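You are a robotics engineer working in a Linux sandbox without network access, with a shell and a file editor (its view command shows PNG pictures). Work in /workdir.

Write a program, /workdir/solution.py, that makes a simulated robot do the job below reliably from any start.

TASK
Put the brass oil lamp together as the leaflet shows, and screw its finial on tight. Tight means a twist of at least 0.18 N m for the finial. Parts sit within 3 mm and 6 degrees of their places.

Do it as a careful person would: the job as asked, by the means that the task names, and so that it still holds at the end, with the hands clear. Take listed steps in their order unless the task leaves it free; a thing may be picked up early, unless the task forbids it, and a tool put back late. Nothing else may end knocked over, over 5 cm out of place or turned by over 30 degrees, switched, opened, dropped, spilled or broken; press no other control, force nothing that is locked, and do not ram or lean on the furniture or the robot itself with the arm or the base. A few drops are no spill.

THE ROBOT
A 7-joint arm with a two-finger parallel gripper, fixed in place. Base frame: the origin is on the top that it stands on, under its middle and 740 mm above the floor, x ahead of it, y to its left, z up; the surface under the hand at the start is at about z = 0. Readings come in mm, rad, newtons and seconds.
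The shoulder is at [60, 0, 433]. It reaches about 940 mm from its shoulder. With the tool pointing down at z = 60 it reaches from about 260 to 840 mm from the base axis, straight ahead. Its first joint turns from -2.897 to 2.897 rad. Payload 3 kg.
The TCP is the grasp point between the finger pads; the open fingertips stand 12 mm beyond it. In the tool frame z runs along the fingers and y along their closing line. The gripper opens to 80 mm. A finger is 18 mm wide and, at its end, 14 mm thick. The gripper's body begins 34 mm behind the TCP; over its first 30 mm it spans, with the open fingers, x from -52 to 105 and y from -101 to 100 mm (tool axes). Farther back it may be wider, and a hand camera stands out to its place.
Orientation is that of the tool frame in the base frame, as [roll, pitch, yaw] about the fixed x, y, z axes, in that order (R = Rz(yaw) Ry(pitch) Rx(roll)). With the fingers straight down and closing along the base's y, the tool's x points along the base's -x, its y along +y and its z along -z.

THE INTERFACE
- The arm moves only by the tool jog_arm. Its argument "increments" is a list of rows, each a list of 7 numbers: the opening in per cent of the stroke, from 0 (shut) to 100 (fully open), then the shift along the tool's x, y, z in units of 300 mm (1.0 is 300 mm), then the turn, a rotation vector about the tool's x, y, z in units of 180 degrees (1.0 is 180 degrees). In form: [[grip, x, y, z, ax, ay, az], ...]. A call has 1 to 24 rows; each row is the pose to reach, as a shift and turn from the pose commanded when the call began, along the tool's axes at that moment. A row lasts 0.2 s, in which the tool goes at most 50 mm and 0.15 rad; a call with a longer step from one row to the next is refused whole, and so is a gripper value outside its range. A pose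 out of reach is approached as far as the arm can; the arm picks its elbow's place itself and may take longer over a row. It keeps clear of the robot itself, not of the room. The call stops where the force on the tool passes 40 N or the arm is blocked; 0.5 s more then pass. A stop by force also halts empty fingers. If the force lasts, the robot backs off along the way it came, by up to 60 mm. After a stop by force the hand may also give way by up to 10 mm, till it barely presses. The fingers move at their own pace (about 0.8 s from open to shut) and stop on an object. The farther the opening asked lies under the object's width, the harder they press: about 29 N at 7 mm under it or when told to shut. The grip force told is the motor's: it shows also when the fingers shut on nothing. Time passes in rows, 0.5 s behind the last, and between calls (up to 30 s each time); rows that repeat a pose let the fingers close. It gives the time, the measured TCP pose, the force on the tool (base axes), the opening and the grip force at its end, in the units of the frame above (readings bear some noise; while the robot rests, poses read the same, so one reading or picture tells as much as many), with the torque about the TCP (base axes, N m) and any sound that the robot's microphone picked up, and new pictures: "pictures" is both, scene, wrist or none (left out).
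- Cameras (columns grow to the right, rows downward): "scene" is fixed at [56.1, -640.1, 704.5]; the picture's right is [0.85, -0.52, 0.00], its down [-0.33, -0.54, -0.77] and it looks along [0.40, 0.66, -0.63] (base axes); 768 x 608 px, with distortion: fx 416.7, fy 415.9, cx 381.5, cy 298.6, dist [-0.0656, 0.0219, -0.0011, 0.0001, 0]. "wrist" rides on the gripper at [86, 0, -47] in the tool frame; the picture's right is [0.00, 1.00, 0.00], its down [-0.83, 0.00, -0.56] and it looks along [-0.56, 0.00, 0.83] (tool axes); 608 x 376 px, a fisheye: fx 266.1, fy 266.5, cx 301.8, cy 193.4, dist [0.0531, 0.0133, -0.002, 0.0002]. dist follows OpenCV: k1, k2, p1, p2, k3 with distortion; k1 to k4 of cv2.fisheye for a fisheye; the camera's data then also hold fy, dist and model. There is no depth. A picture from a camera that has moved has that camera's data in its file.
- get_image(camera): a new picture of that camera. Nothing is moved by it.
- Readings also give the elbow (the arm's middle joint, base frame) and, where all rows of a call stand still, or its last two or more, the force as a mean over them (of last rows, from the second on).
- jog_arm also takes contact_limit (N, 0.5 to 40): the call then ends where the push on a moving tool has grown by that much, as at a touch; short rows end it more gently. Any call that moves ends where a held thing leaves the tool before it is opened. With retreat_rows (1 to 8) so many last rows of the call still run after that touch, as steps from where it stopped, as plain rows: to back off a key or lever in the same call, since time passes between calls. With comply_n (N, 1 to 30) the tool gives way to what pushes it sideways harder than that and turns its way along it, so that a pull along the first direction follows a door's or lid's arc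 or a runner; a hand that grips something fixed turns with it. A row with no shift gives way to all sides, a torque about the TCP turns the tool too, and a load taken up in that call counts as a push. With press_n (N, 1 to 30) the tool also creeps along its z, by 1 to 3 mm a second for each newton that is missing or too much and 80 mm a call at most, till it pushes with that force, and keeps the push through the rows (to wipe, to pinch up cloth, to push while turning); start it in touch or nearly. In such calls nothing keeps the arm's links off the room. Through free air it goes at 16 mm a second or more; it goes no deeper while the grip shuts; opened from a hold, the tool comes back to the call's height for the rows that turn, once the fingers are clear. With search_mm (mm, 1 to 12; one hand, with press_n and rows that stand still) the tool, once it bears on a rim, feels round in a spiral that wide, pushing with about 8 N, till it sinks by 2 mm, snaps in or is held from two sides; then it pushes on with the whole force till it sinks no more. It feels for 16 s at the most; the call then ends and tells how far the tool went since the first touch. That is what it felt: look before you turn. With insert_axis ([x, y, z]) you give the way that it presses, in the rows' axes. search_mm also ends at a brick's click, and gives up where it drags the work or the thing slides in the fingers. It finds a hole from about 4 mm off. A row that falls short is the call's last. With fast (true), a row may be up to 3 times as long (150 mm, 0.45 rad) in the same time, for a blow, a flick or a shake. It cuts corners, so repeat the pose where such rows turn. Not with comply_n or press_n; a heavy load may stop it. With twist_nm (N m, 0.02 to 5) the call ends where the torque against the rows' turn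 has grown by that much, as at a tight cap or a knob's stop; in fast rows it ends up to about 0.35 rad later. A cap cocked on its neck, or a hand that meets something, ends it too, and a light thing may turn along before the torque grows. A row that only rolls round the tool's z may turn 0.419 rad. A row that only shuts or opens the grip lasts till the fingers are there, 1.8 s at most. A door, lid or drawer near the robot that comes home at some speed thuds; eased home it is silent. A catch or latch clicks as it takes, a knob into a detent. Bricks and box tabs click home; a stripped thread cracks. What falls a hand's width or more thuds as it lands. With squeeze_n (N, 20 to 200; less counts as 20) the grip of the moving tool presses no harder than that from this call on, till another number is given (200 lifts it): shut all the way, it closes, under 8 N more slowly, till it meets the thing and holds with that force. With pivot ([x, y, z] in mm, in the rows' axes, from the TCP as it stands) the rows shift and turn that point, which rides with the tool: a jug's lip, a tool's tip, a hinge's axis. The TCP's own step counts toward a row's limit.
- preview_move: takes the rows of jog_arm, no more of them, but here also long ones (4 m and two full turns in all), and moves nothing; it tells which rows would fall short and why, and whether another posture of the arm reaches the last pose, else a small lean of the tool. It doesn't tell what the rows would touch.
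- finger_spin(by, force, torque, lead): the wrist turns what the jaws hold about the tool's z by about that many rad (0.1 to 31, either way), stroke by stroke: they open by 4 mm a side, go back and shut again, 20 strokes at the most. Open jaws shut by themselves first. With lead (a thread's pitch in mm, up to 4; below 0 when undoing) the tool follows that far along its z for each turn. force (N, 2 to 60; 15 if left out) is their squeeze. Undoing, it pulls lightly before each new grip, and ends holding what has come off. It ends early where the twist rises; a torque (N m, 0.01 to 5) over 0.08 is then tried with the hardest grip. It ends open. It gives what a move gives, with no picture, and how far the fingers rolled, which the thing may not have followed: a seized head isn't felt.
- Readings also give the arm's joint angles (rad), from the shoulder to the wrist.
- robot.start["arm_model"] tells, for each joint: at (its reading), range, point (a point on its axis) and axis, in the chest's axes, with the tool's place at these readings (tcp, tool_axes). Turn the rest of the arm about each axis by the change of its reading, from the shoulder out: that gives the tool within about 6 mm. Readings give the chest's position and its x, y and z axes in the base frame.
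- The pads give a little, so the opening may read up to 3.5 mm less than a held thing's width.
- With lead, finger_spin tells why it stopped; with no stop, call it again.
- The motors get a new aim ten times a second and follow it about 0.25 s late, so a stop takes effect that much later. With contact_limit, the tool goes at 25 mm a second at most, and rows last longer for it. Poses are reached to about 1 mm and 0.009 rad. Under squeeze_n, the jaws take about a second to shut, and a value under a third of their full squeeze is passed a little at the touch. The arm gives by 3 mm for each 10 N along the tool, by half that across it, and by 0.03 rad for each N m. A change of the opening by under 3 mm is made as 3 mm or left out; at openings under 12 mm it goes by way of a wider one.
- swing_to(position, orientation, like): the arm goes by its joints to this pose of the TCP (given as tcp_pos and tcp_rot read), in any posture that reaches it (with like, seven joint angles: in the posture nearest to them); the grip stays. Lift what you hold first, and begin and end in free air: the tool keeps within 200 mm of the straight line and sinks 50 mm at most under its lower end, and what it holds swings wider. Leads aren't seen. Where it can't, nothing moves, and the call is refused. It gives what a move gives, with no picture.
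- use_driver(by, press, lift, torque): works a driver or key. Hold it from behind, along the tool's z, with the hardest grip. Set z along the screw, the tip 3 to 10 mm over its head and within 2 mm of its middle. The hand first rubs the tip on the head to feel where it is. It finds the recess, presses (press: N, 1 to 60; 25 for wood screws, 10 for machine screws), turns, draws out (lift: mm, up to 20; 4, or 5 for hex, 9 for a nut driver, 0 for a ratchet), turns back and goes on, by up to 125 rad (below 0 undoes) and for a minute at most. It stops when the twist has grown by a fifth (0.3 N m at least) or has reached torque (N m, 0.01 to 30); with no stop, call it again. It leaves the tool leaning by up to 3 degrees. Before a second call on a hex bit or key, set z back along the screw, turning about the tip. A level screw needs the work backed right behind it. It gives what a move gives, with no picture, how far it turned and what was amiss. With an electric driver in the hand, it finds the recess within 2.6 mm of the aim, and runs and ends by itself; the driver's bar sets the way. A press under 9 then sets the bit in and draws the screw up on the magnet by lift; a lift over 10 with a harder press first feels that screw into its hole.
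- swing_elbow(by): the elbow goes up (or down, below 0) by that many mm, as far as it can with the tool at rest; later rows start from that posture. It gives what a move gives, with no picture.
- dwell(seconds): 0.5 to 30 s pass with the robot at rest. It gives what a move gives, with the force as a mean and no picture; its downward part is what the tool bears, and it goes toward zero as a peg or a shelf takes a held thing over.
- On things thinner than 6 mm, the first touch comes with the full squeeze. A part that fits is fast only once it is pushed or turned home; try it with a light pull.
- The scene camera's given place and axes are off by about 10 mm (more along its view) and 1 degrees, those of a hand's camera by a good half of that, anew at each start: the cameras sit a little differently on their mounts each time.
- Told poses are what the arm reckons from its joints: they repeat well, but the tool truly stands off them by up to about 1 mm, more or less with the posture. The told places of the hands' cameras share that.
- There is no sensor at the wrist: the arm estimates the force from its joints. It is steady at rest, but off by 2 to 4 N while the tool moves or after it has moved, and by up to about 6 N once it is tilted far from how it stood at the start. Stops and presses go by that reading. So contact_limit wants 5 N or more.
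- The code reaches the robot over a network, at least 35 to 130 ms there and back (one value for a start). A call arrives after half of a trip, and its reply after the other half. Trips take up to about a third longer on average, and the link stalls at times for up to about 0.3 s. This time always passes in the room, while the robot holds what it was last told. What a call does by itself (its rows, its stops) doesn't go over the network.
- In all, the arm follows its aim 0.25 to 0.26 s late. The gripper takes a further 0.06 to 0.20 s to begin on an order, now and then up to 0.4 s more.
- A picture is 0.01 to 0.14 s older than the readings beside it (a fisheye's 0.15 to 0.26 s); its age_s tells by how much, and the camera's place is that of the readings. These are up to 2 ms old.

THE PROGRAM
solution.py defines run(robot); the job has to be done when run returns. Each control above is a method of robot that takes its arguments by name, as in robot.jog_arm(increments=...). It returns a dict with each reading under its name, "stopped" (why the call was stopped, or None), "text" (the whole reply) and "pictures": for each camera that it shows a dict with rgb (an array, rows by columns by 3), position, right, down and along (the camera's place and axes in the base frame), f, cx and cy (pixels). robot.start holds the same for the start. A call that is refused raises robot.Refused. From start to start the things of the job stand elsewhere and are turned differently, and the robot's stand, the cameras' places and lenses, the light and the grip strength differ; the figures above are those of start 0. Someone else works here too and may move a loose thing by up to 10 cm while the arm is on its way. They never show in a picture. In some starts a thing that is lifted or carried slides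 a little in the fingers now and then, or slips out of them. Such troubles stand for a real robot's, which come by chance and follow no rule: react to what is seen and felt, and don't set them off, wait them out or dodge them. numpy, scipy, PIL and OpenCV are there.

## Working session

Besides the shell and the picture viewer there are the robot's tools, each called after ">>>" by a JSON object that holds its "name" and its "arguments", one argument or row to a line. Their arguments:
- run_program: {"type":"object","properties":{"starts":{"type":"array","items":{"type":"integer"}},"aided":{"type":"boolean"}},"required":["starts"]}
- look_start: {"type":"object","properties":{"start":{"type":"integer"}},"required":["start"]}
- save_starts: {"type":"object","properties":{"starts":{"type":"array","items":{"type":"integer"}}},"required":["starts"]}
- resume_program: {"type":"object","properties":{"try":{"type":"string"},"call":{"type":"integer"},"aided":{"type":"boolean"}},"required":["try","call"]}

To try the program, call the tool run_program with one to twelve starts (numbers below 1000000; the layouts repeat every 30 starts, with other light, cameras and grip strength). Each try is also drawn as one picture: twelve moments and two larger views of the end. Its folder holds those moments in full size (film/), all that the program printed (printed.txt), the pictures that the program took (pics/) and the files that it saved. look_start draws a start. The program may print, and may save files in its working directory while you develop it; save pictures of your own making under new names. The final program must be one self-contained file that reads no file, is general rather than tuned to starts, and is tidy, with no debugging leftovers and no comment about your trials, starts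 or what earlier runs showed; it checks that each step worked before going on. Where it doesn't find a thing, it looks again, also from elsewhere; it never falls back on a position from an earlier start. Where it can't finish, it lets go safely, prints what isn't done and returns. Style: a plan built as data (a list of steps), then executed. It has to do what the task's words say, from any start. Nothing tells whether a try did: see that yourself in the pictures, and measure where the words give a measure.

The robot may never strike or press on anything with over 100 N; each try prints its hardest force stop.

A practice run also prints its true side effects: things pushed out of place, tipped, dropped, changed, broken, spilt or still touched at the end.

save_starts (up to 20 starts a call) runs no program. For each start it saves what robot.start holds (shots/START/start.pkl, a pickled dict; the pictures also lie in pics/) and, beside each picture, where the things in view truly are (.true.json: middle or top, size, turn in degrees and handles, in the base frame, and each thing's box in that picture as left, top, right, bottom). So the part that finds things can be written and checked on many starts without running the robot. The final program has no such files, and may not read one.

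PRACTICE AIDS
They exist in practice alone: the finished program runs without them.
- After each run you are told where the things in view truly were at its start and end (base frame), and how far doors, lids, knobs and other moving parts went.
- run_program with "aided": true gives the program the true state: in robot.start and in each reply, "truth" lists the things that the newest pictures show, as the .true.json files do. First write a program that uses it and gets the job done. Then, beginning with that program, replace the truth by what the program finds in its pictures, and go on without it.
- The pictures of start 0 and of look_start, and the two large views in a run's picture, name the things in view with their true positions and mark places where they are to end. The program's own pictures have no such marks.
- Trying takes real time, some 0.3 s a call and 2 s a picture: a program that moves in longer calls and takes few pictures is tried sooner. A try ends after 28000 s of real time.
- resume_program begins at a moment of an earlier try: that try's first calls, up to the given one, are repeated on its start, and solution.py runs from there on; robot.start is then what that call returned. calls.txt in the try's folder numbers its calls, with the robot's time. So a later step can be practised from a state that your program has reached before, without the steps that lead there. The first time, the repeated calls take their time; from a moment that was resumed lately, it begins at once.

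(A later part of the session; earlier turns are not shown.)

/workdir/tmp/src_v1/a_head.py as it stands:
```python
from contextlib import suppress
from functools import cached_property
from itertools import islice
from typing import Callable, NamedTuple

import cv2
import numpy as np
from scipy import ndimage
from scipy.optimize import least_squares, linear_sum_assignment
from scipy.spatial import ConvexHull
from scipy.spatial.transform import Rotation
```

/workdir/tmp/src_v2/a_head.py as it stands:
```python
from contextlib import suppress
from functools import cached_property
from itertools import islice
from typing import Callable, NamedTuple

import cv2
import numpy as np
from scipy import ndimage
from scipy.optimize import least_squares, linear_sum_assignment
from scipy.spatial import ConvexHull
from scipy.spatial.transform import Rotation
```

View /workdir/tmp/m.png

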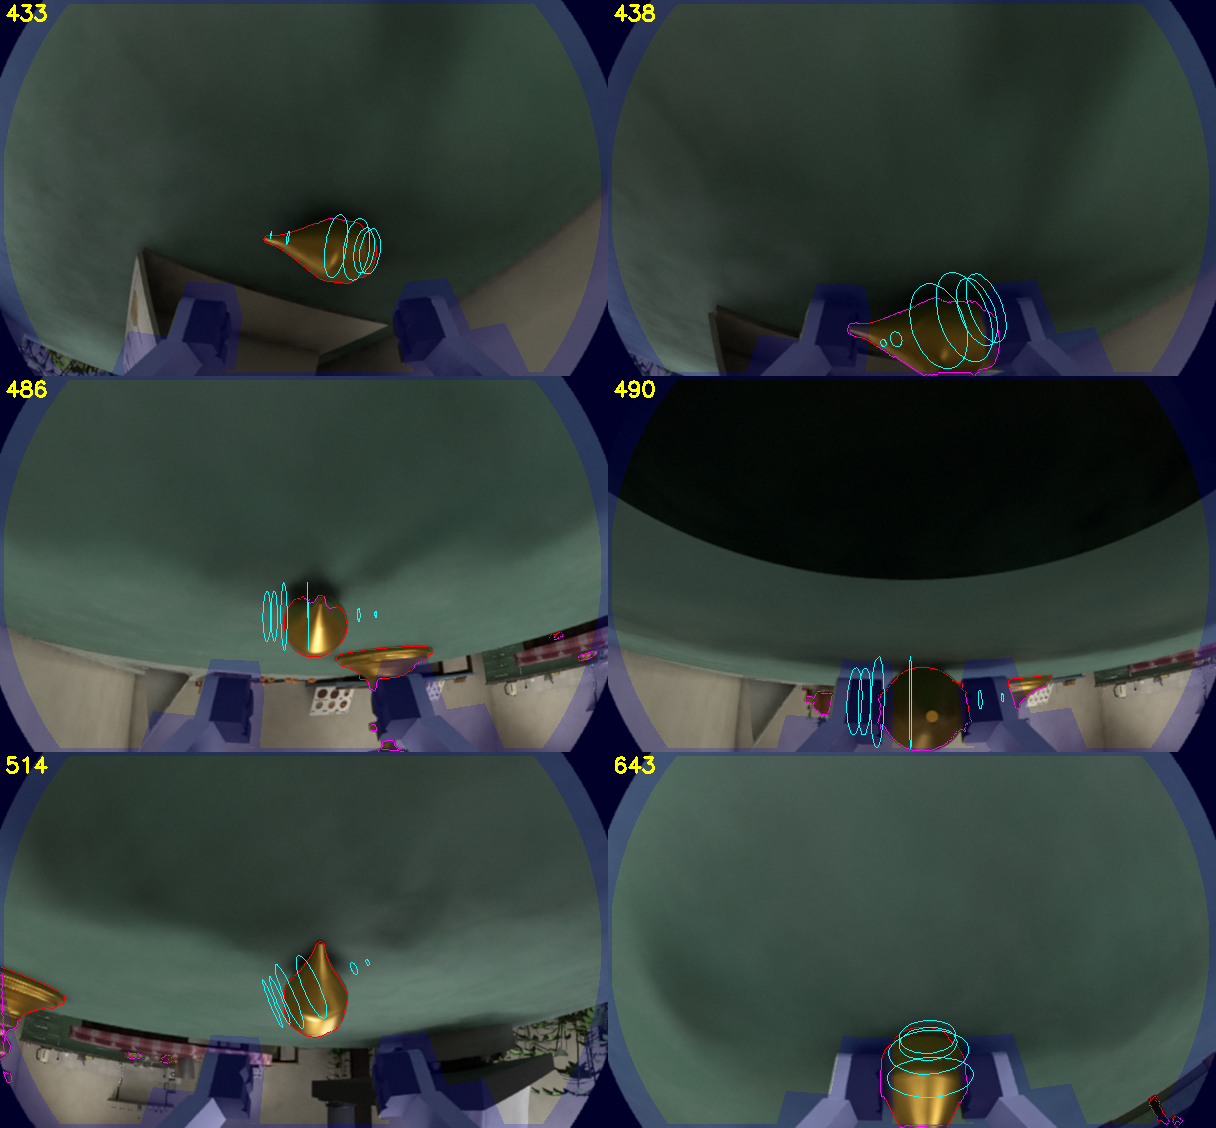

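```bash
cd /workdir; cat mk.sh; wc -l src/*; cat src/a_head.py src/b_body.py
```

```text
cd /workdir; cat src/a_head.py src/b_body.py src/c_parts.py src/d_see.py src/e_arm.py src/f_world.py src/g_job.py > core.py
cat core.py dev_tail.py > solution.py
   12 src/a_head.py
  218 src/b_body.py
  135 src/c_parts.py
  287 src/d_see.py
  235 src/e_arm.py
  197 src/f_world.py
  517 src/g_job.py
 1601 total
from bisect import insort
from contextlib import suppress
from functools import cached_property
from itertools import islice, pairwise, takewhile
from typing import Callable, NamedTuple

import cv2
import numpy as np
from scipy import ndimage
from scipy.optimize import least_squares, linear_sum_assignment
from scipy.spatial import ConvexHull
from scipy.spatial.transform import Rotation


# ---------------------------------------------------------------- geometry

UP = np.array([0.0, 0.0, 1.0])


def unit(v):
    return v / np.linalg.norm(v, axis=-1, keepdims=True)


def heading(angle):
    return np.array([np.cos(angle), np.sin(angle), 0.0])


def square_to(axis):
    """Two unit vectors square to an axis and to each other."""
    u = unit(np.cross(axis, [0.6, 0.48, 0.64] if abs(axis @ [0.6, 0.48, 0.64]) < 0.9 else UP))
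    return u, np.cross(axis, u)


def spin(vector):
    return Rotation.from_rotvec(vector).as_matrix()


def rotvec(matrix):
    return Rotation.from_matrix(matrix).as_rotvec()


def wrap(angle):
    return (angle + np.pi) % (2 * np.pi) - np.pi


def hand_down(azimuth, tilt=0.0):
    """Tool axes with the camera toward azimuth; a tilt over 0 raises the camera."""
    x = heading(azimuth)
    return np.column_stack([x, np.cross(-UP, x), -UP]) @ spin([0, tilt, 0])


class Pose(NamedTuple):
    p: np.ndarray
    R: np.ndarray

    def shifted(self, shift):
        return Pose(self.p + shift, self.R)

    def at_height(self, z):
        return Pose(np.array([self.p[0], self.p[1], z]), self.R)

    def rolled(self, angle):
        return Pose(self.p, self.R @ spin([0, 0, angle]))

    def is_like(self, other, shift=70.0, turn=0.6):
        return np.linalg.norm(self.p - other.p) < shift and np.linalg.norm(rotvec(self.R.T @ other.R)) < turn

    def between(self, other, step, turn_step):
        """Evenly spaced poses after this one, up to the other."""
        shift, turn = other.p - self.p, rotvec(self.R.T @ other.R)
        n = max(1, int(np.ceil(max(np.linalg.norm(shift) / step, np.linalg.norm(turn) / turn_step))))
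        return [Pose(self.p + shift * k / n, self.R @ spin(turn * k / n)) for k in range(1, n + 1)]


# ---------------------------------------------------------------- the arm's model

SHOULDER = np.array([60.0, 0.0, 433.0])
LINKS = [(0, 0, 0), (0, 0, -1), (0, 316, 1), (82.5, 0, 1), (-82.5, 384, -1), (0, 0, 1), (88, 0, 1)]
JOINT_SIGN = np.array([1, 1, 1, -1, 1, -1, 1])
JOINT_ZERO = np.array([0, 0, 0, 0, 0, np.pi, np.pi])
JOINT_LOW = np.array([-2.86, -1.72, -2.86, 0.52, -2.86, -0.57, -3.64])
JOINT_HIGH = np.array([2.86, 1.72, 2.86, 3.01, 2.86, 3.12, 2.07])
JOINT_SPARE = np.array([0.2, 0.2, 0.2, 0.08, 0.2, 0.2, 0.2])
TOOL_LENGTH = 207.1


def link_frames(q):
    """The frames of the seven links and of the tool, as 4 x 4 matrices."""
    frame = np.eye(4)
    frame[:3, 3] = SHOULDER
    frames = []
    for (a, d, quarter), angle in zip(LINKS, JOINT_SIGN * q + JOINT_ZERO):
        c, s, flat = np.cos(angle), np.sin(angle), 1 - abs(quarter)
        frame = frame @ np.array([[c, -s, 0, a],
                                  [s * flat, c * flat, -quarter, -d * quarter],
                                  [s * quarter, c * quarter, flat, d * flat],
                                  [0, 0, 0, 1]])
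        frames.append(frame)
    tool = frame.copy()
    tool[:3, 3] += TOOL_LENGTH * frame[:3, 2]
    return np.array(frames + [tool])


def tool_pose(q):
    frame = link_frames(q)[7]
    return Pose(frame[:3, 3], frame[:3, :3])


def solve_joints(pose, q):
    """Joint angles near q for a pose, kept off their limits; None if there are none."""
    q = np.array(q, float)
    for k in range(24):
        frames = link_frames(q)
        p, R = frames[7, :3, 3], frames[7, :3, :3]
        error = np.r_[(pose.p - p) / 300, rotvec(pose.R @ R.T)]
        axes = frames[:7, :3, 2] * JOINT_SIGN[:, None]
        jacobian = np.hstack([np.cross(axes, p - frames[:7, :3, 3]) / 300, axes]).T
        left, gains, right = np.linalg.svd(jacobian)
        push = np.clip(q, JOINT_LOW + JOINT_SPARE, JOINT_HIGH - JOINT_SPARE) - q
        idle = right[6]
        slide = np.clip(idle @ push / (idle ** 2 @ (push != 0) + 0.01), -0.25, 0.25) if k < 16 else 0.0
        if np.abs(error).max() < 2e-3 and abs(slide) < 0.02:
            return q if np.all((q > JOINT_LOW + 0.06) & (q < JOINT_HIGH - 0.06)) else None
        step = right[:6].T @ (left.T @ error * gains / (gains ** 2 + 1e-4))
        q += step * min(1.0, 0.4 / max(np.abs(step).max(), 1e-9)) + slide * idle
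    return None


def postures(pose):
    """Joint angles for a pose: with the elbow up, with it out to either side, and with the wrist turned over."""
    wrist = pose.p - TOOL_LENGTH * pose.R[:, 2] - SHOULDER
    bearing = np.clip(np.arctan2(wrist[1], wrist[0]), -2.6, 2.6)
    azimuth = np.arctan2(pose.R[1, 1], pose.R[0, 1]) + np.pi / 2
    high = wrist[2] > -80 and np.linalg.norm(wrist) < 400
    elbow = np.array([-1.0, -0.6, 1.1, 2.9, 0.9, 0.7, -0.6] if high else [0.8, 0.7, -0.8, 2.6, 1.5, 0.1, -1.5])
    turned = np.array([0, 0.7, 0, 2.2, 2.6, 0.1, -2.6])
    mirror = np.array([-1, 1, -1, 1, -1, 1, -1])
    for seed in ([0, 0.7, 0, 2.2, 0, 0.1, 0], elbow, elbow * mirror, turned, turned * mirror):
        roll = wrap(bearing + np.pi - azimuth + seed[6] + 0.79) - 0.79
        q = solve_joints(pose, [bearing + seed[0], *seed[1:6], roll])
        if q is not None:
            yield q


def strain(q):
    """How close a posture comes to the joints' limits; 0 is well inside them."""
    return np.sum(np.maximum(0.65 - np.minimum(q - JOINT_LOW, JOINT_HIGH - q), 0) ** 2)


def box_points(x, y, z, spacing=14.0):
    """Points on the faces of a box, as spheres without a radius."""
    lines = [np.linspace(a, b, int(np.ceil((b - a) / spacing)) + 1) for a, b in (x, y, z)]
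    grid = np.stack(np.meshgrid(*lines), -1).reshape(-1, 3)
    outer = np.any((grid == grid.min(0)) | (grid == grid.max(0)), axis=1)
    return np.c_[grid[outer], np.zeros(outer.sum())]


HAND = np.vstack([
    box_points((-21, 21), (-102, 102), (-76, -35)),
    box_points((-32, 32), (-104, 104), (-110, -76)),
    box_points((-53, -31), (-17, 17), (-84, -45)),
    box_points((-32, 32), (-90, -40), (-138, -108)),
    [(93, y, -67, 18) for y in (-6, 6)],
    [(x, 0, -105 + 0.38 * x, 9) for x in (35, 48, 61, 74)],
    [(0, 0, z, 47) for z in (-140, -170, -200, -230)],
])
ARM_SPHERES = {
    2: [(0, 0, -100, 62), (60, 50, 0, 65)],
    3: [(0, 0, 50, 62), (-82, 95, 0, 62)],
    4: [(0, 0, 0, 56), (0, 45, 0, 56), (0, 80, 0, 54), (0, 75, -60, 45), (0, 60, -120, 48),
        (0, 25, -175, 56), (0, 0, -230, 60)],
    5: [(45, 0, 0, 52)],
}


def finger_points(gap):
    finger = np.vstack([box_points((-9, 9), (gap / 2, gap / 2 + 14), (-6, 12), 7.0),
                        box_points((-10, 10), (gap / 2 + 6, gap / 2 + 26), (-35, -12), 10.0)])
    return np.vstack([finger, finger * [1, -1, 1, 1]])


def placed(spheres, R, p):
    spheres = np.asarray(spheres, float)
    return np.c_[spheres[:, :3] @ R.T + p, spheres[:, 3]]


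def arm_spheres(q):
    frames = link_frames(q)
    return np.vstack([placed(s, frames[k, :3, :3], frames[k, :3, 3]) for k, s in ARM_SPHERES.items()])


# ---------------------------------------------------------------- obstacles

class Post(NamedTuple):
    """An upright cylinder that the robot keeps a margin from."""
    xy: tuple
    radius: float
    top: float
    margin: float
    bottom: float = -50.0

    def distance(self, points):
        out = np.hypot(*(points[:, :2] - self.xy).T) - self.radius
        over = np.maximum(points[:, 2] - self.top, self.bottom - points[:, 2])
        return np.where((out > 0) & (over > 0), np.hypot(out, over), np.maximum(out, over))


class Block(NamedTuple):
    """A convex body, given by its faces, that the robot keeps a margin from."""
    normals: np.ndarray
    offsets: np.ndarray
    margin: float

    def distance(self, points):
        return (points @ self.normals.T - self.offsets).max(axis=1)


def room_left(spheres, obstacles):
    """The least distance beyond the margins; below 0 is too close."""
    return min((o.distance(spheres[:, :3]) - spheres[:, 3]).min() - o.margin for o in obstacles)


STAND = [
    Block(np.vstack([np.eye(3), -np.eye(3)]), np.array([152, 222, 100, 200, 122, -68]), 5.0),
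    Post((0, 0), 95, 70, 5.0),
    Post(SHOULDER[:2], 72, 300, 10.0, bottom=100),
    Post((0, 0), 105, 190, 10.0, bottom=100),
    Post(SHOULDER[:2], 105, 480, 10.0, bottom=300),
    Post((-165, 185), 45, 2000, 25.0),
]
```

```bash
cd /workdir; cat src/g_job.py
```

```text
# ---------------------------------------------------------------- grips

AZIMUTHS = np.radians(np.arange(0, 360, 10))
TILTS = (-0.52, -0.4, -0.25, -0.12, 0.0, 0.2, 0.4, 0.6, 0.75, 0.9)
TILT_RANGE = (-0.55, 0.93)
ON_TABLE = (3, 3, 0, 0, 0, 3)
IN_HAND = (3, 1, 3, 0, 0, 0)
ASKEW = (3, 1, 3, 0.5, 1.5, 0)
SEARCH_SPOTS = [(0, 330), (0.6, 330), (1.2, 330), (0.8, 560), (0.3, 620), (-0.3, 620), (-0.8, 560),
                (-1.2, 330), (-0.6, 330)]


def tip_depth(tilt):
    """How far the fingers' lowest corner lies under the TCP."""
    return 12 * np.cos(tilt) + 9 * abs(np.sin(tilt))


def upright_grip(body, azimuth, tilt):
    back = max(0.0, 12 * np.sin(tilt) - 9 * np.cos(tilt))
    return Pose(body.base + (body.part.toe + tip_depth(tilt)) * UP - back * heading(azimuth), hand_down(azimuth, tilt))


def threading_grips(body):
    """(pose, cost) of the grips that lean the hand out of the rod's way, or that let it spin the finial."""
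    tilts = {0.0: 0.0} if body.part is FINIAL else {0.72: 0.0, 0.85: 0.07}
    return [(upright_grip(body, azimuth, tilt), cost) for azimuth in AZIMUTHS for tilt, cost in tilts.items()]


def lying_grip(place, azimuth, tilt):
    return Pose(place, hand_down(azimuth, tilt)).at_height(max(place[2], tip_depth(tilt) + 2))


def moving_grips(body):
    """(pose, cost) of the grips to move a body by; those by which it can be stood up cost the least."""
    if body.is_upright:
        return [(upright_grip(body, azimuth, tilt), 0.0) for azimuth in AZIMUTHS for tilt in (-0.45, 0.0, 0.45)]
    lean, toward = np.arccos(np.clip(body.axis[2], -1, 1)), np.arctan2(body.axis[1], body.axis[0])
    belly = body.base + body.part.belly * body.axis
    grips = []
    for azimuth in toward + AZIMUTHS[::1 if lean < 3 else 3]:
        turn = np.copysign(lean, np.cos(azimuth - toward))
        askew = abs(np.sin(azimuth - toward) * np.sin(lean))
        for tilt in TILTS if askew < 0.55 else ():
            left = abs(tilt + turn - np.clip(tilt + turn, *TILT_RANGE))
            along = np.clip(tip_depth(0.9) + 2.5 - body.part.belly, 0, 7) if left < 0.8 else 2.0
            place = belly + along * np.sin(lean) * heading(toward)
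            grips.append((lying_grip(place, azimuth, tilt), min(left, 0.7 + 0.05 * left) + 1.5 * askew))
    return grips


def endwise_grips(body):
    """(pose, cost) of the grips that take a lying body by its two ends."""
    toward = np.arctan2(body.axis[1], body.axis[0])
    return [(lying_grip(body.middle, toward + turn, tilt), abs(np.cos(turn)))
            for turn in np.radians([-100, -90, -80, 80, 90, 100]) for tilt in TILTS if abs(body.axis[2]) < 0.6]


def approaches(body, grips, obstacles):
    """(poses, cost) of the ways to each grip, with two stops to look from, by which the body can be taken away."""
    points = body.spheres()
    least = min(0.0, room_left(points, obstacles))
    options = []
    for grip, cost in grips:
        for way, extra in ((-grip.R[:, 2], 0.0), (UP, 0.01), (unit(3 * UP - grip.R[:, 2]), 0.05)):
            swept = np.vstack([points + np.r_[length * way, 0] for length in range(10, 121, 10)])
            if room_left(swept, obstacles) >= least:
                options += [([grip.shifted(length * way), grip.shifted(40 * way), grip], cost + extra + more)
                            for length, more in ((120, 0.0), (50, 0.15))]
    return options


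def upright_tilt(held):
    """The hand's tilt at which the held part stands upright."""
    return np.arctan2(held.axis[0], -held.axis[2])


def upright_at(held, R, base):
    """The tool's pose, turned about as R, in which the held part stands upright at base."""
    R = spin(np.cross(R @ held.axis, UP)) @ R
    return Pose(base - R @ held.base, R)


def rod_room(held):
    """How far the rod can pass through the held part before it comes close to the hand or the camera."""
    lengths = np.arange(0, 150.0)
    x, _, z = (held.base + lengths[:, None] * held.axis).T
    return lengths[np.argmax(((z < -31) & (x < 24)) | (z < 0.38 * x - 88) | (x > 70))]


# ---------------------------------------------------------------- the job

class Job:
    """The arm, what it knows of the table, and what it holds (in the tool's frame)."""

    def __init__(self, robot):
        self.arm = Arm(robot)
        self.world = World(robot.start["pictures"]["wrist"], self.arm.pose)
        self.bearing = work_bearing(View(robot.start["pictures"]["scene"]), self.arm.pose.p)
        self.held, self.held_width = None, 0.0
        self.way_out, self.visited = None, []
        self.last_seen = {}
        self.tight_strokes = 0

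    # -------- getting about

    def hand(self):
        return hand_spheres(self.arm.gap, self.held)

    def look(self):
        view = self.world.view(self.arm.picture(), self.arm.pose, self.arm.gap)
        self.check_hold()
        self.world.take_in(view, self.held)
        self.last_seen |= {part: thing.body.base for part, thing in self.world.named.items()}
        return view

    def check_hold(self):
        if self.held is not None and self.arm.gap < self.held_width - 6:
            part = self.held.part
            self.release()
            raise Failure(f"the {part.name} slipped out of the fingers")

    def move(self, goal, step=20.0, **options):
        arrived = self.arm.line(goal, step, **options)
        self.check_hold()
        return arrived

    def leave(self):
        """Goes back the way by which the hand came in among things."""
        if self.way_out is not None:
            goal, self.way_out = self.way_out, None
            self.move(Pose(goal.p, self.arm.pose.R), 20 if self.held is None else 12)

    def travel(self, goal):
        for q in route(self.arm.joints, goal, self.hand(), self.world.obstacles()):
            arrived = self.arm.swing(q)
            self.check_hold()
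            if not arrived:
                raise Failure("the arm does not get where it should")

    def visit(self, options, without=None):
        """Goes to the first pose of the best (poses, cost) option that is in reach and clear; gives its poses.

        Options like those that were already used in this step come later.
        """
        options = [(poses, cost + 0.3 * sum(map(poses[-1].is_like, self.visited))) for poses, cost in options]
        for station in stations(options, self.hand(), self.world.obstacles(without), self.arm.joints)[:10:3]:
            with suppress(OutOfReach):
                self.travel(station.q)
                if len(station.poses) == 1 or self.arm.reaches(station.poses[1:]):
                    self.visited.append(station.poses[-1])
                    return station.poses
        raise OutOfReach("no pose for it is in reach and clear")

    def camera_over(self, spot, R, height):
        return Pose(spot - R @ self.world.mount.p, R).at_height(height)

    def look_down_on(self, spot, height, turn=0.0):
        """Looks from straight over a spot; turn is how far the camera should stand from the arm's side."""
        azimuth = bearing_of(spot) + np.pi + turn
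        self.visit([([self.camera_over(spot, hand_down(azimuth + more, tilt), height)], 0.3 * more ** 2 - 0.1 * tilt)
                    for more in np.arange(-0.9, 1.0, 0.3) for tilt in (-0.2, 0.1, 0.3, 0.5)])
        return self.look()

    # -------- finding things

    def survey(self):
        """Looks over the table from high up, further round each time till the foot and the leaflet are seen."""
        arm, world = self.arm, self.world
        arm.line(arm.pose.at_height(400))
        sweep = np.array([-0.7, 0, 0.7]) * (1 if bearing_of(arm.pose.p) < self.bearing else -1)
        for turns in (sweep, [1.4, 0.35, -0.35, -1.4]):
            for bearing in self.bearing + np.array(turns):
                pose = Pose(SHOULDER + 400 * heading(bearing), hand_down(bearing + np.pi, 0.25)).at_height(400)
                with suppress(OutOfReach):
                    self.visit([([pose], 0.0)])
                    world.views.append(self.look())
            if FOOT in world.named:
                world.calibrate()
                if world.find_leaflet(self.bearing):
                    return

    def is_surveyed(self):
        return FOOT in self.world.named and bool(self.world.walls)

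    def calibrate(self):
        """Looks down on the rod from three sides, to learn how the camera sits on the hand."""
        world = self.world
        for turn in (-1.5, 0.0, 1.5):
            with suppress(OutOfReach):
                view = self.look_down_on(self.find(FOOT).base, 245, turn)
                world.views.append(view)
                tip = view.round_spot(self.find(FOOT).base + ROD.height * UP, UP, TIP, 11)
                world.tips += [] if tip is None else [(view, tip)]
        self.find(FOOT)
        if world.calibrate() < 0.6 and len(world.tips) >= 2:
            world.lamp = self.find(FOOT).base
            world.remove(FOOT)
            self.search(lambda: len(world.named) == len(world.rests))

    def is_calibrated(self):
        return self.world.lamp is not None

    def search(self, found, first=()):
        """Looks down on one spot of the table after the other, till found() is true."""
        spots = [SHOULDER + reach * heading(self.bearing + turn) for turn, reach in SEARCH_SPOTS]
        for spot in [*first, *spots]:
            if found():
                return
            with suppress(OutOfReach):
                self.look_down_on(spot, 260)

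    def find(self, part):
        """Where a part is on the table; it is looked for if that is not known."""
        world = self.world
        if part not in world.named:
            world.expect_anyhow(part)
            self.search(lambda: part in world.named, [self.last_seen[part]] if part in self.last_seen else [])
        if part not in world.named:
            raise Failure(f"the {part.name} is nowhere to be seen")
        return world.named[part].body

    # -------- picking up and putting down

    def take(self, part, grips, width):
        """Picks a part up by one of grips(body), unless it is no longer where and as it had been seen."""
        arm, world = self.arm, self.world
        body = self.find(part)
        arm.set_opening(width + part.play)
        poses = self.visit(approaches(body, grips(body), world.obstacles(part)), part)
        self.way_out = poses[0]
        for stop in range(2):
            view = self.look()
            seen = world.named[part].body if part in world.named else None
            if seen is None or np.linalg.norm(seen.middle - body.middle) > 10 or seen.axis @ body.axis < 0.95:
                return self.leave()
            close = fit_close(view, view.unhidden(world.bodies(part)), seen, ON_TABLE)
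            if close is not None and unit(view.camera.p - seen.middle)[2] > 0.45:
                poses, body = [pose.shifted(close.middle - body.middle) for pose in poses], close
            if not is_clear(poses[stop:], self.hand(), world.obstacles(part), -2.0):
                return self.leave()
            if not (self.move(poses[1]) if stop == 0 else self.move(poses[2], 5, contact_limit=8)):
                raise Failure(f"the fingers met something on their way to the {part.name}")

        arm.set_opening(0, squeeze_n=60)
        view = world.view(arm.picture(), arm.pose, arm.gap)
        gripped = fit_close(view, view.unhidden(world.bodies(part)), body, ON_TABLE) or body
        if abs(arm.gap - width + 0.6) > 2.5 or np.linalg.norm(gripped.middle - body.middle) > 4:
            arm.set_opening(width + part.play)
            raise Failure(f"the fingers did not close on the {part.name} as they should")
        self.held, self.held_width = gripped.seen_from(arm.pose), width
        world.remove(part)
        self.leave()

    def release(self):
        part = self.held.part
        self.last_seen[part] = self.held.carried_by(self.arm.pose).base
        self.held = None
        self.world.expect_anyhow(part)
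        self.arm.set_opening(self.held_width + part.play)

    def feel_out(self, view):
        """Measures anew how the held part sits in the fingers."""
        body, unhidden = self.held.carried_by(view.tool), view.unhidden(self.world.bodies())
        found = fit_close(view, unhidden, body, ASKEW)
        if found is None or found.axis @ body.axis > np.cos(0.09):
            found = fit_close(view, unhidden, body, IN_HAND) or body
        self.held = found.seen_from(view.tool)

    def is_handy(self, station):
        """Whether the held part, if set down at this station, is easy to pick up again."""
        part, body = self.held.part, self.held.carried_by(station.poses[1])
        if body.axis[2] > np.cos(part.tipping):
            body = Body(part, body.middle * [1, 1, 0])
            grips = threading_grips(body)[::9]
        else:
            grips = sorted(moving_grips(body), key=lambda grip: grip[1])[:2]
        obstacles = self.world.obstacles()
        found = stations(approaches(body, grips, obstacles), hand_spheres(part.width + part.play), obstacles, station.q)
        return bool(found) and found[0].cost < 0.45

    def put_down(self):
        """Sets the held part on a free spot, as nearly upright as the hand can turn it."""
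        arm, world, hand = self.arm, self.world, self.hand()
        tilt = np.clip(upright_tilt(self.held), *TILT_RANGE)
        if self.held.part is FINIAL and hand_down(0.0, tilt)[2] @ self.held.axis < np.cos(FINIAL.tipping - 0.05):
            tilt = np.arcsin(arm.pose.R[2, 0])
        height = 1.5 - (hand[:, :3] @ hand_down(0.0, tilt)[2] - hand[:, 3]).min()
        spots = [SHOULDER * [1, 1, 0] + reach * heading(self.bearing + turn)
                 for reach in (340, 400, 460, 520) for turn in np.arange(-1.2, 1.21, 0.15)]
        spots = sorted(filter(world.is_free, spots), key=lambda spot: np.linalg.norm(spot - arm.pose.p))[:8]
        turns = [hand_down(azimuth, tilt) for azimuth in AZIMUTHS[::3]]
        downs = [Pose(spot - R @ self.held.middle, R).at_height(height) for spot in spots for R in turns]
        found = stations([([down.shifted(50 * UP), down, down.shifted(-60 * down.R[:, 2])],
                           np.linalg.norm(down.p - arm.pose.p) / 3000) for down in downs],
                         hand, world.obstacles(), arm.joints)
        best = list(islice(filter(self.is_handy, found), 4)) or found[:4]
        _, down, self.way_out = self.visit([(station.poses, 0.0) for station in best])
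        self.move(down.shifted(4 * UP), 10)
        self.move(down.shifted(-2.5 * UP), 0.8, contact_limit=5)
        self.release()
        self.leave()
        self.look()

    def fetch(self, part):
        """Gets a part into the hand, upright; it is first stood up or moved if it cannot be gripped so."""
        if self.held is not None:
            self.put_down()
        for _ in range(8):
            if not self.find(part).is_upright:
                self.stand_up(part)
                continue
            try:
                self.take(part, threading_grips, part.width)
            except OutOfReach:
                self.stand_up(part)
            if self.held is not None:
                return
        raise Failure(f"the {part.name} could not be picked up")

    def stand_up(self, part):
        try:
            self.take(part, moving_grips, part.width)
        except OutOfReach:
            self.take(part, endwise_grips, part.height)
        if self.held is not None:
            self.put_down()

    # -------- at the lamp

    def over_rod(self, R, height):
        return upright_at(self.held, R, self.world.lamp + height * UP)

    def held_height(self):
        return self.held.carried_by(self.arm.pose).base[2]

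    def lowest_on_rod(self):
        seat = seat_of(self.held.part)
        return seat if self.held.part is FINIAL else max(seat + 0.5, ROD.height - rod_room(self.held))

    def sight(self):
        """Holds the camera straight over the rod, to measure its tip and the held part; gives the hand's axes."""
        world = self.world
        for _ in range(4):
            tilt, points = upright_tilt(self.held), self.held.points()
            past = next(t for t in tilt - np.arange(0, 3, 0.05)
                        if ((points - world.mount.p) @ hand_down(0.0, t)[0]).max() < -9)
            height = ROD.height + 22 - (points @ hand_down(0.0, past)[2]).min()
            levels = (ROD.height + 22, self.lowest_on_rod())
            poses = self.visit([([self.camera_over(world.lamp, hand_down(azimuth, past), height),
                                  *(self.over_rod(hand_down(azimuth, tilt), level) for level in levels)], 0.0)
                                for azimuth in AZIMUTHS], FOOT)
            lamp, view = world.lamp, self.look()
            self.feel_out(view)
            tip = view.round_spot(lamp + ROD.height * UP, UP, TIP, 7)
            if tip is not None and np.array_equal(lamp, world.lamp):
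                world.lamp = view.on_level(tip, ROD.height) * [1, 1, 0]
                if abs(upright_tilt(self.held) - tilt) < 0.08:
                    return poses[1].R
        raise Failure("the tip of the rod is not seen")

    def enter(self):
        """Brings the held part's bore over the rod's tip."""
        part = self.held.part
        for _ in range(3):
            R = self.sight()
            if abs(self.held.axis[1]) > 0.15 or (part is FINIAL and abs(upright_tilt(self.held)) > 0.15):
                raise Failure(f"the {part.name} sits askew in the fingers")
            self.way_out = self.over_rod(R, ROD.height + 22)
            self.move(self.way_out, 10)
            self.move(self.over_rod(R, ROD.height + 4), 5)
            if part is not FINIAL:
                self.move(self.over_rod(R, ROD.height - 7), 1.0, contact_limit=6)
            if self.held_height() > ROD.height - 5:
                self.arm.feel_for_hole()
                self.check_hold()
            aside = self.held.carried_by(self.arm.pose).base - self.world.lamp
            if aside[2] < ROD.height - 3 and np.hypot(*aside[:2]) < 5:
                self.way_out = self.way_out.shifted(aside * [1, 1, 0])
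                return
            self.leave()
        raise Failure(f"the {part.name} does not go onto the rod")

    def thread(self, part):
        """Slides a part down the rod as far as the hand can go with it, and lets it go."""
        self.fetch(part)
        self.enter()
        for _ in range(2):
            if self.move(self.arm.pose.shifted((self.lowest_on_rod() - self.held_height()) * UP), 5, contact_limit=8):
                break
        if self.held_height() > ROD.height - 15:
            raise Failure(f"the {part.name} does not slide down the rod")
        self.release()

    def start_thread(self, part):
        self.fetch(part)
        self.enter()
        self.held = None
        self.world.expect_anyhow(part)
        self.arm.turn_in(6.0)

    def screw_tight(self, part):
        """Spins the finial down its thread, and then twists it with a hard grip."""
        arm = self.arm
        seated = Body(part, self.world.lamp + seat_of(part) * UP)
        arm.set_opening(part.width + part.play)
        self.way_out, grip = self.visit([([grip.shifted(50 * UP), grip], cost)
                                         for grip, cost in threading_grips(seated)], FOOT)
        loose = self.tight_strokes == 0
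        self.move(grip.shifted(25 * UP), 10)
        if not self.move(grip.shifted(4.0 * loose * UP), 4, contact_limit=8):
            raise Failure(f"the fingers met something on their way to the {part.name}")
        for _ in range(5 * loose):
            stopped = arm.turn_in(14.0)
            arm.line(arm.pose.at_height(grip.p[2] if stopped else max(grip.p[2], arm.pose.p[2])), 3)
            if stopped:
                break
        start = arm.pose.rolled(-0.6)
        self.tight_strokes = sum(arm.wrench(start, part.width + part.play) for _ in range(4))

    def sits_at(self, part, lowest, highest):
        """Looks from the side, and from other sides if need be, whether a part sits this far over its seat."""
        world = self.world
        if self.held is not None or part in world.named:
            return False
        middle = world.lamp + (seat_of(part) + part.height / 2) * UP
        options = []
        for azimuth in AZIMUTHS[::2]:
            R, camera = hand_down(azimuth, -0.35), middle + 190 * heading(azimuth) + 75 * UP
            behind = np.c_[middle + np.linspace(0.2, 2.5, 12)[:, None] * (middle - camera), np.zeros(12)]
            options.append(([Pose(camera - R @ world.mount.p, R)], 0.1 * (room_left(behind, world.walls[:1]) < 0)))
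        self.arm.set_opening(80)
        for _ in range(3):
            self.visit(options)
            error = world.height_error(self.look(), part)
            if part in world.named:
                return False
            if error is not None and lowest <= error <= highest:
                world.remove(part)
                return True
        return False

    def is_seated(self, part):
        seated = self.sits_at(part, -5, 5)
        self.world.stacked += [part] * seated
        return seated

    def is_on_thread(self, part):
        on_thread = self.sits_at(part, -5, 11)
        self.world.stacked += [part] * on_thread
        return on_thread

    def is_tight(self, part):
        return self.tight_strokes >= 2 and self.sits_at(part, -5, 5)

    def let_go(self):
        """Leaves the hand empty and clear, as far as that can be done."""
        self.arm.calls_left = 80
        for act in (self.leave, lambda: self.held is None or self.put_down(), self.leave):
            with suppress(Failure, GiveUp):
                act()


def bearing_of(point):
    return np.arctan2(point[1], point[0] - SHOULDER[0])


def work_bearing(scene, fallback):
    """The way from the shoulder to the brass that the fixed camera shows on the table."""
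    places = [scene.on_level(blob.edge.mean(axis=0), 10) for blob in scene.blobs if blob.on_table.mean() > 0.6]
    return bearing_of(np.mean([p for p in places if np.linalg.norm(p - SHOULDER) < 1000] or [fallback], axis=0))


# ---------------------------------------------------------------- the plan

class Step(NamedTuple):
    text: str
    action: Callable
    check: Callable
    arguments: tuple = ()


PLAN = [
    Step("find the lamp's foot and the leaflet", Job.survey, Job.is_surveyed),
    Step("measure the camera and find the parts", Job.calibrate, Job.is_calibrated),
    *(Step(f"put the {part.name} on the rod", Job.thread, Job.is_seated, (part,)) for part in STACK),
    Step("start the finial on its thread", Job.start_thread, Job.is_on_thread, (FINIAL,)),
    Step("screw the finial tight", Job.screw_tight, Job.is_tight, (FINIAL,)),
]
ATTEMPTS = 6


def carry_out(job, step):
    job.visited.clear()
    for _ in range(ATTEMPTS):
        try:
            step.action(job, *step.arguments)
        except Failure as failure:
            print(f"{step.text}: {failure}")
        with suppress(Failure):
            job.leave()
            if step.check(job, *step.arguments):
                return
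    raise GiveUp(f"it did not work in {ATTEMPTS} attempts")


def run(robot):
    job = Job(robot)
    for number, step in enumerate(PLAN):
        try:
            carry_out(job, step)
        except GiveUp as reason:
            job.let_go()
            print(f"Stopped, as {reason}. Not done: " + "; ".join(rest.text for rest in PLAN[number:]))
            return
    print("The lamp is put together and its finial is tight.")
```

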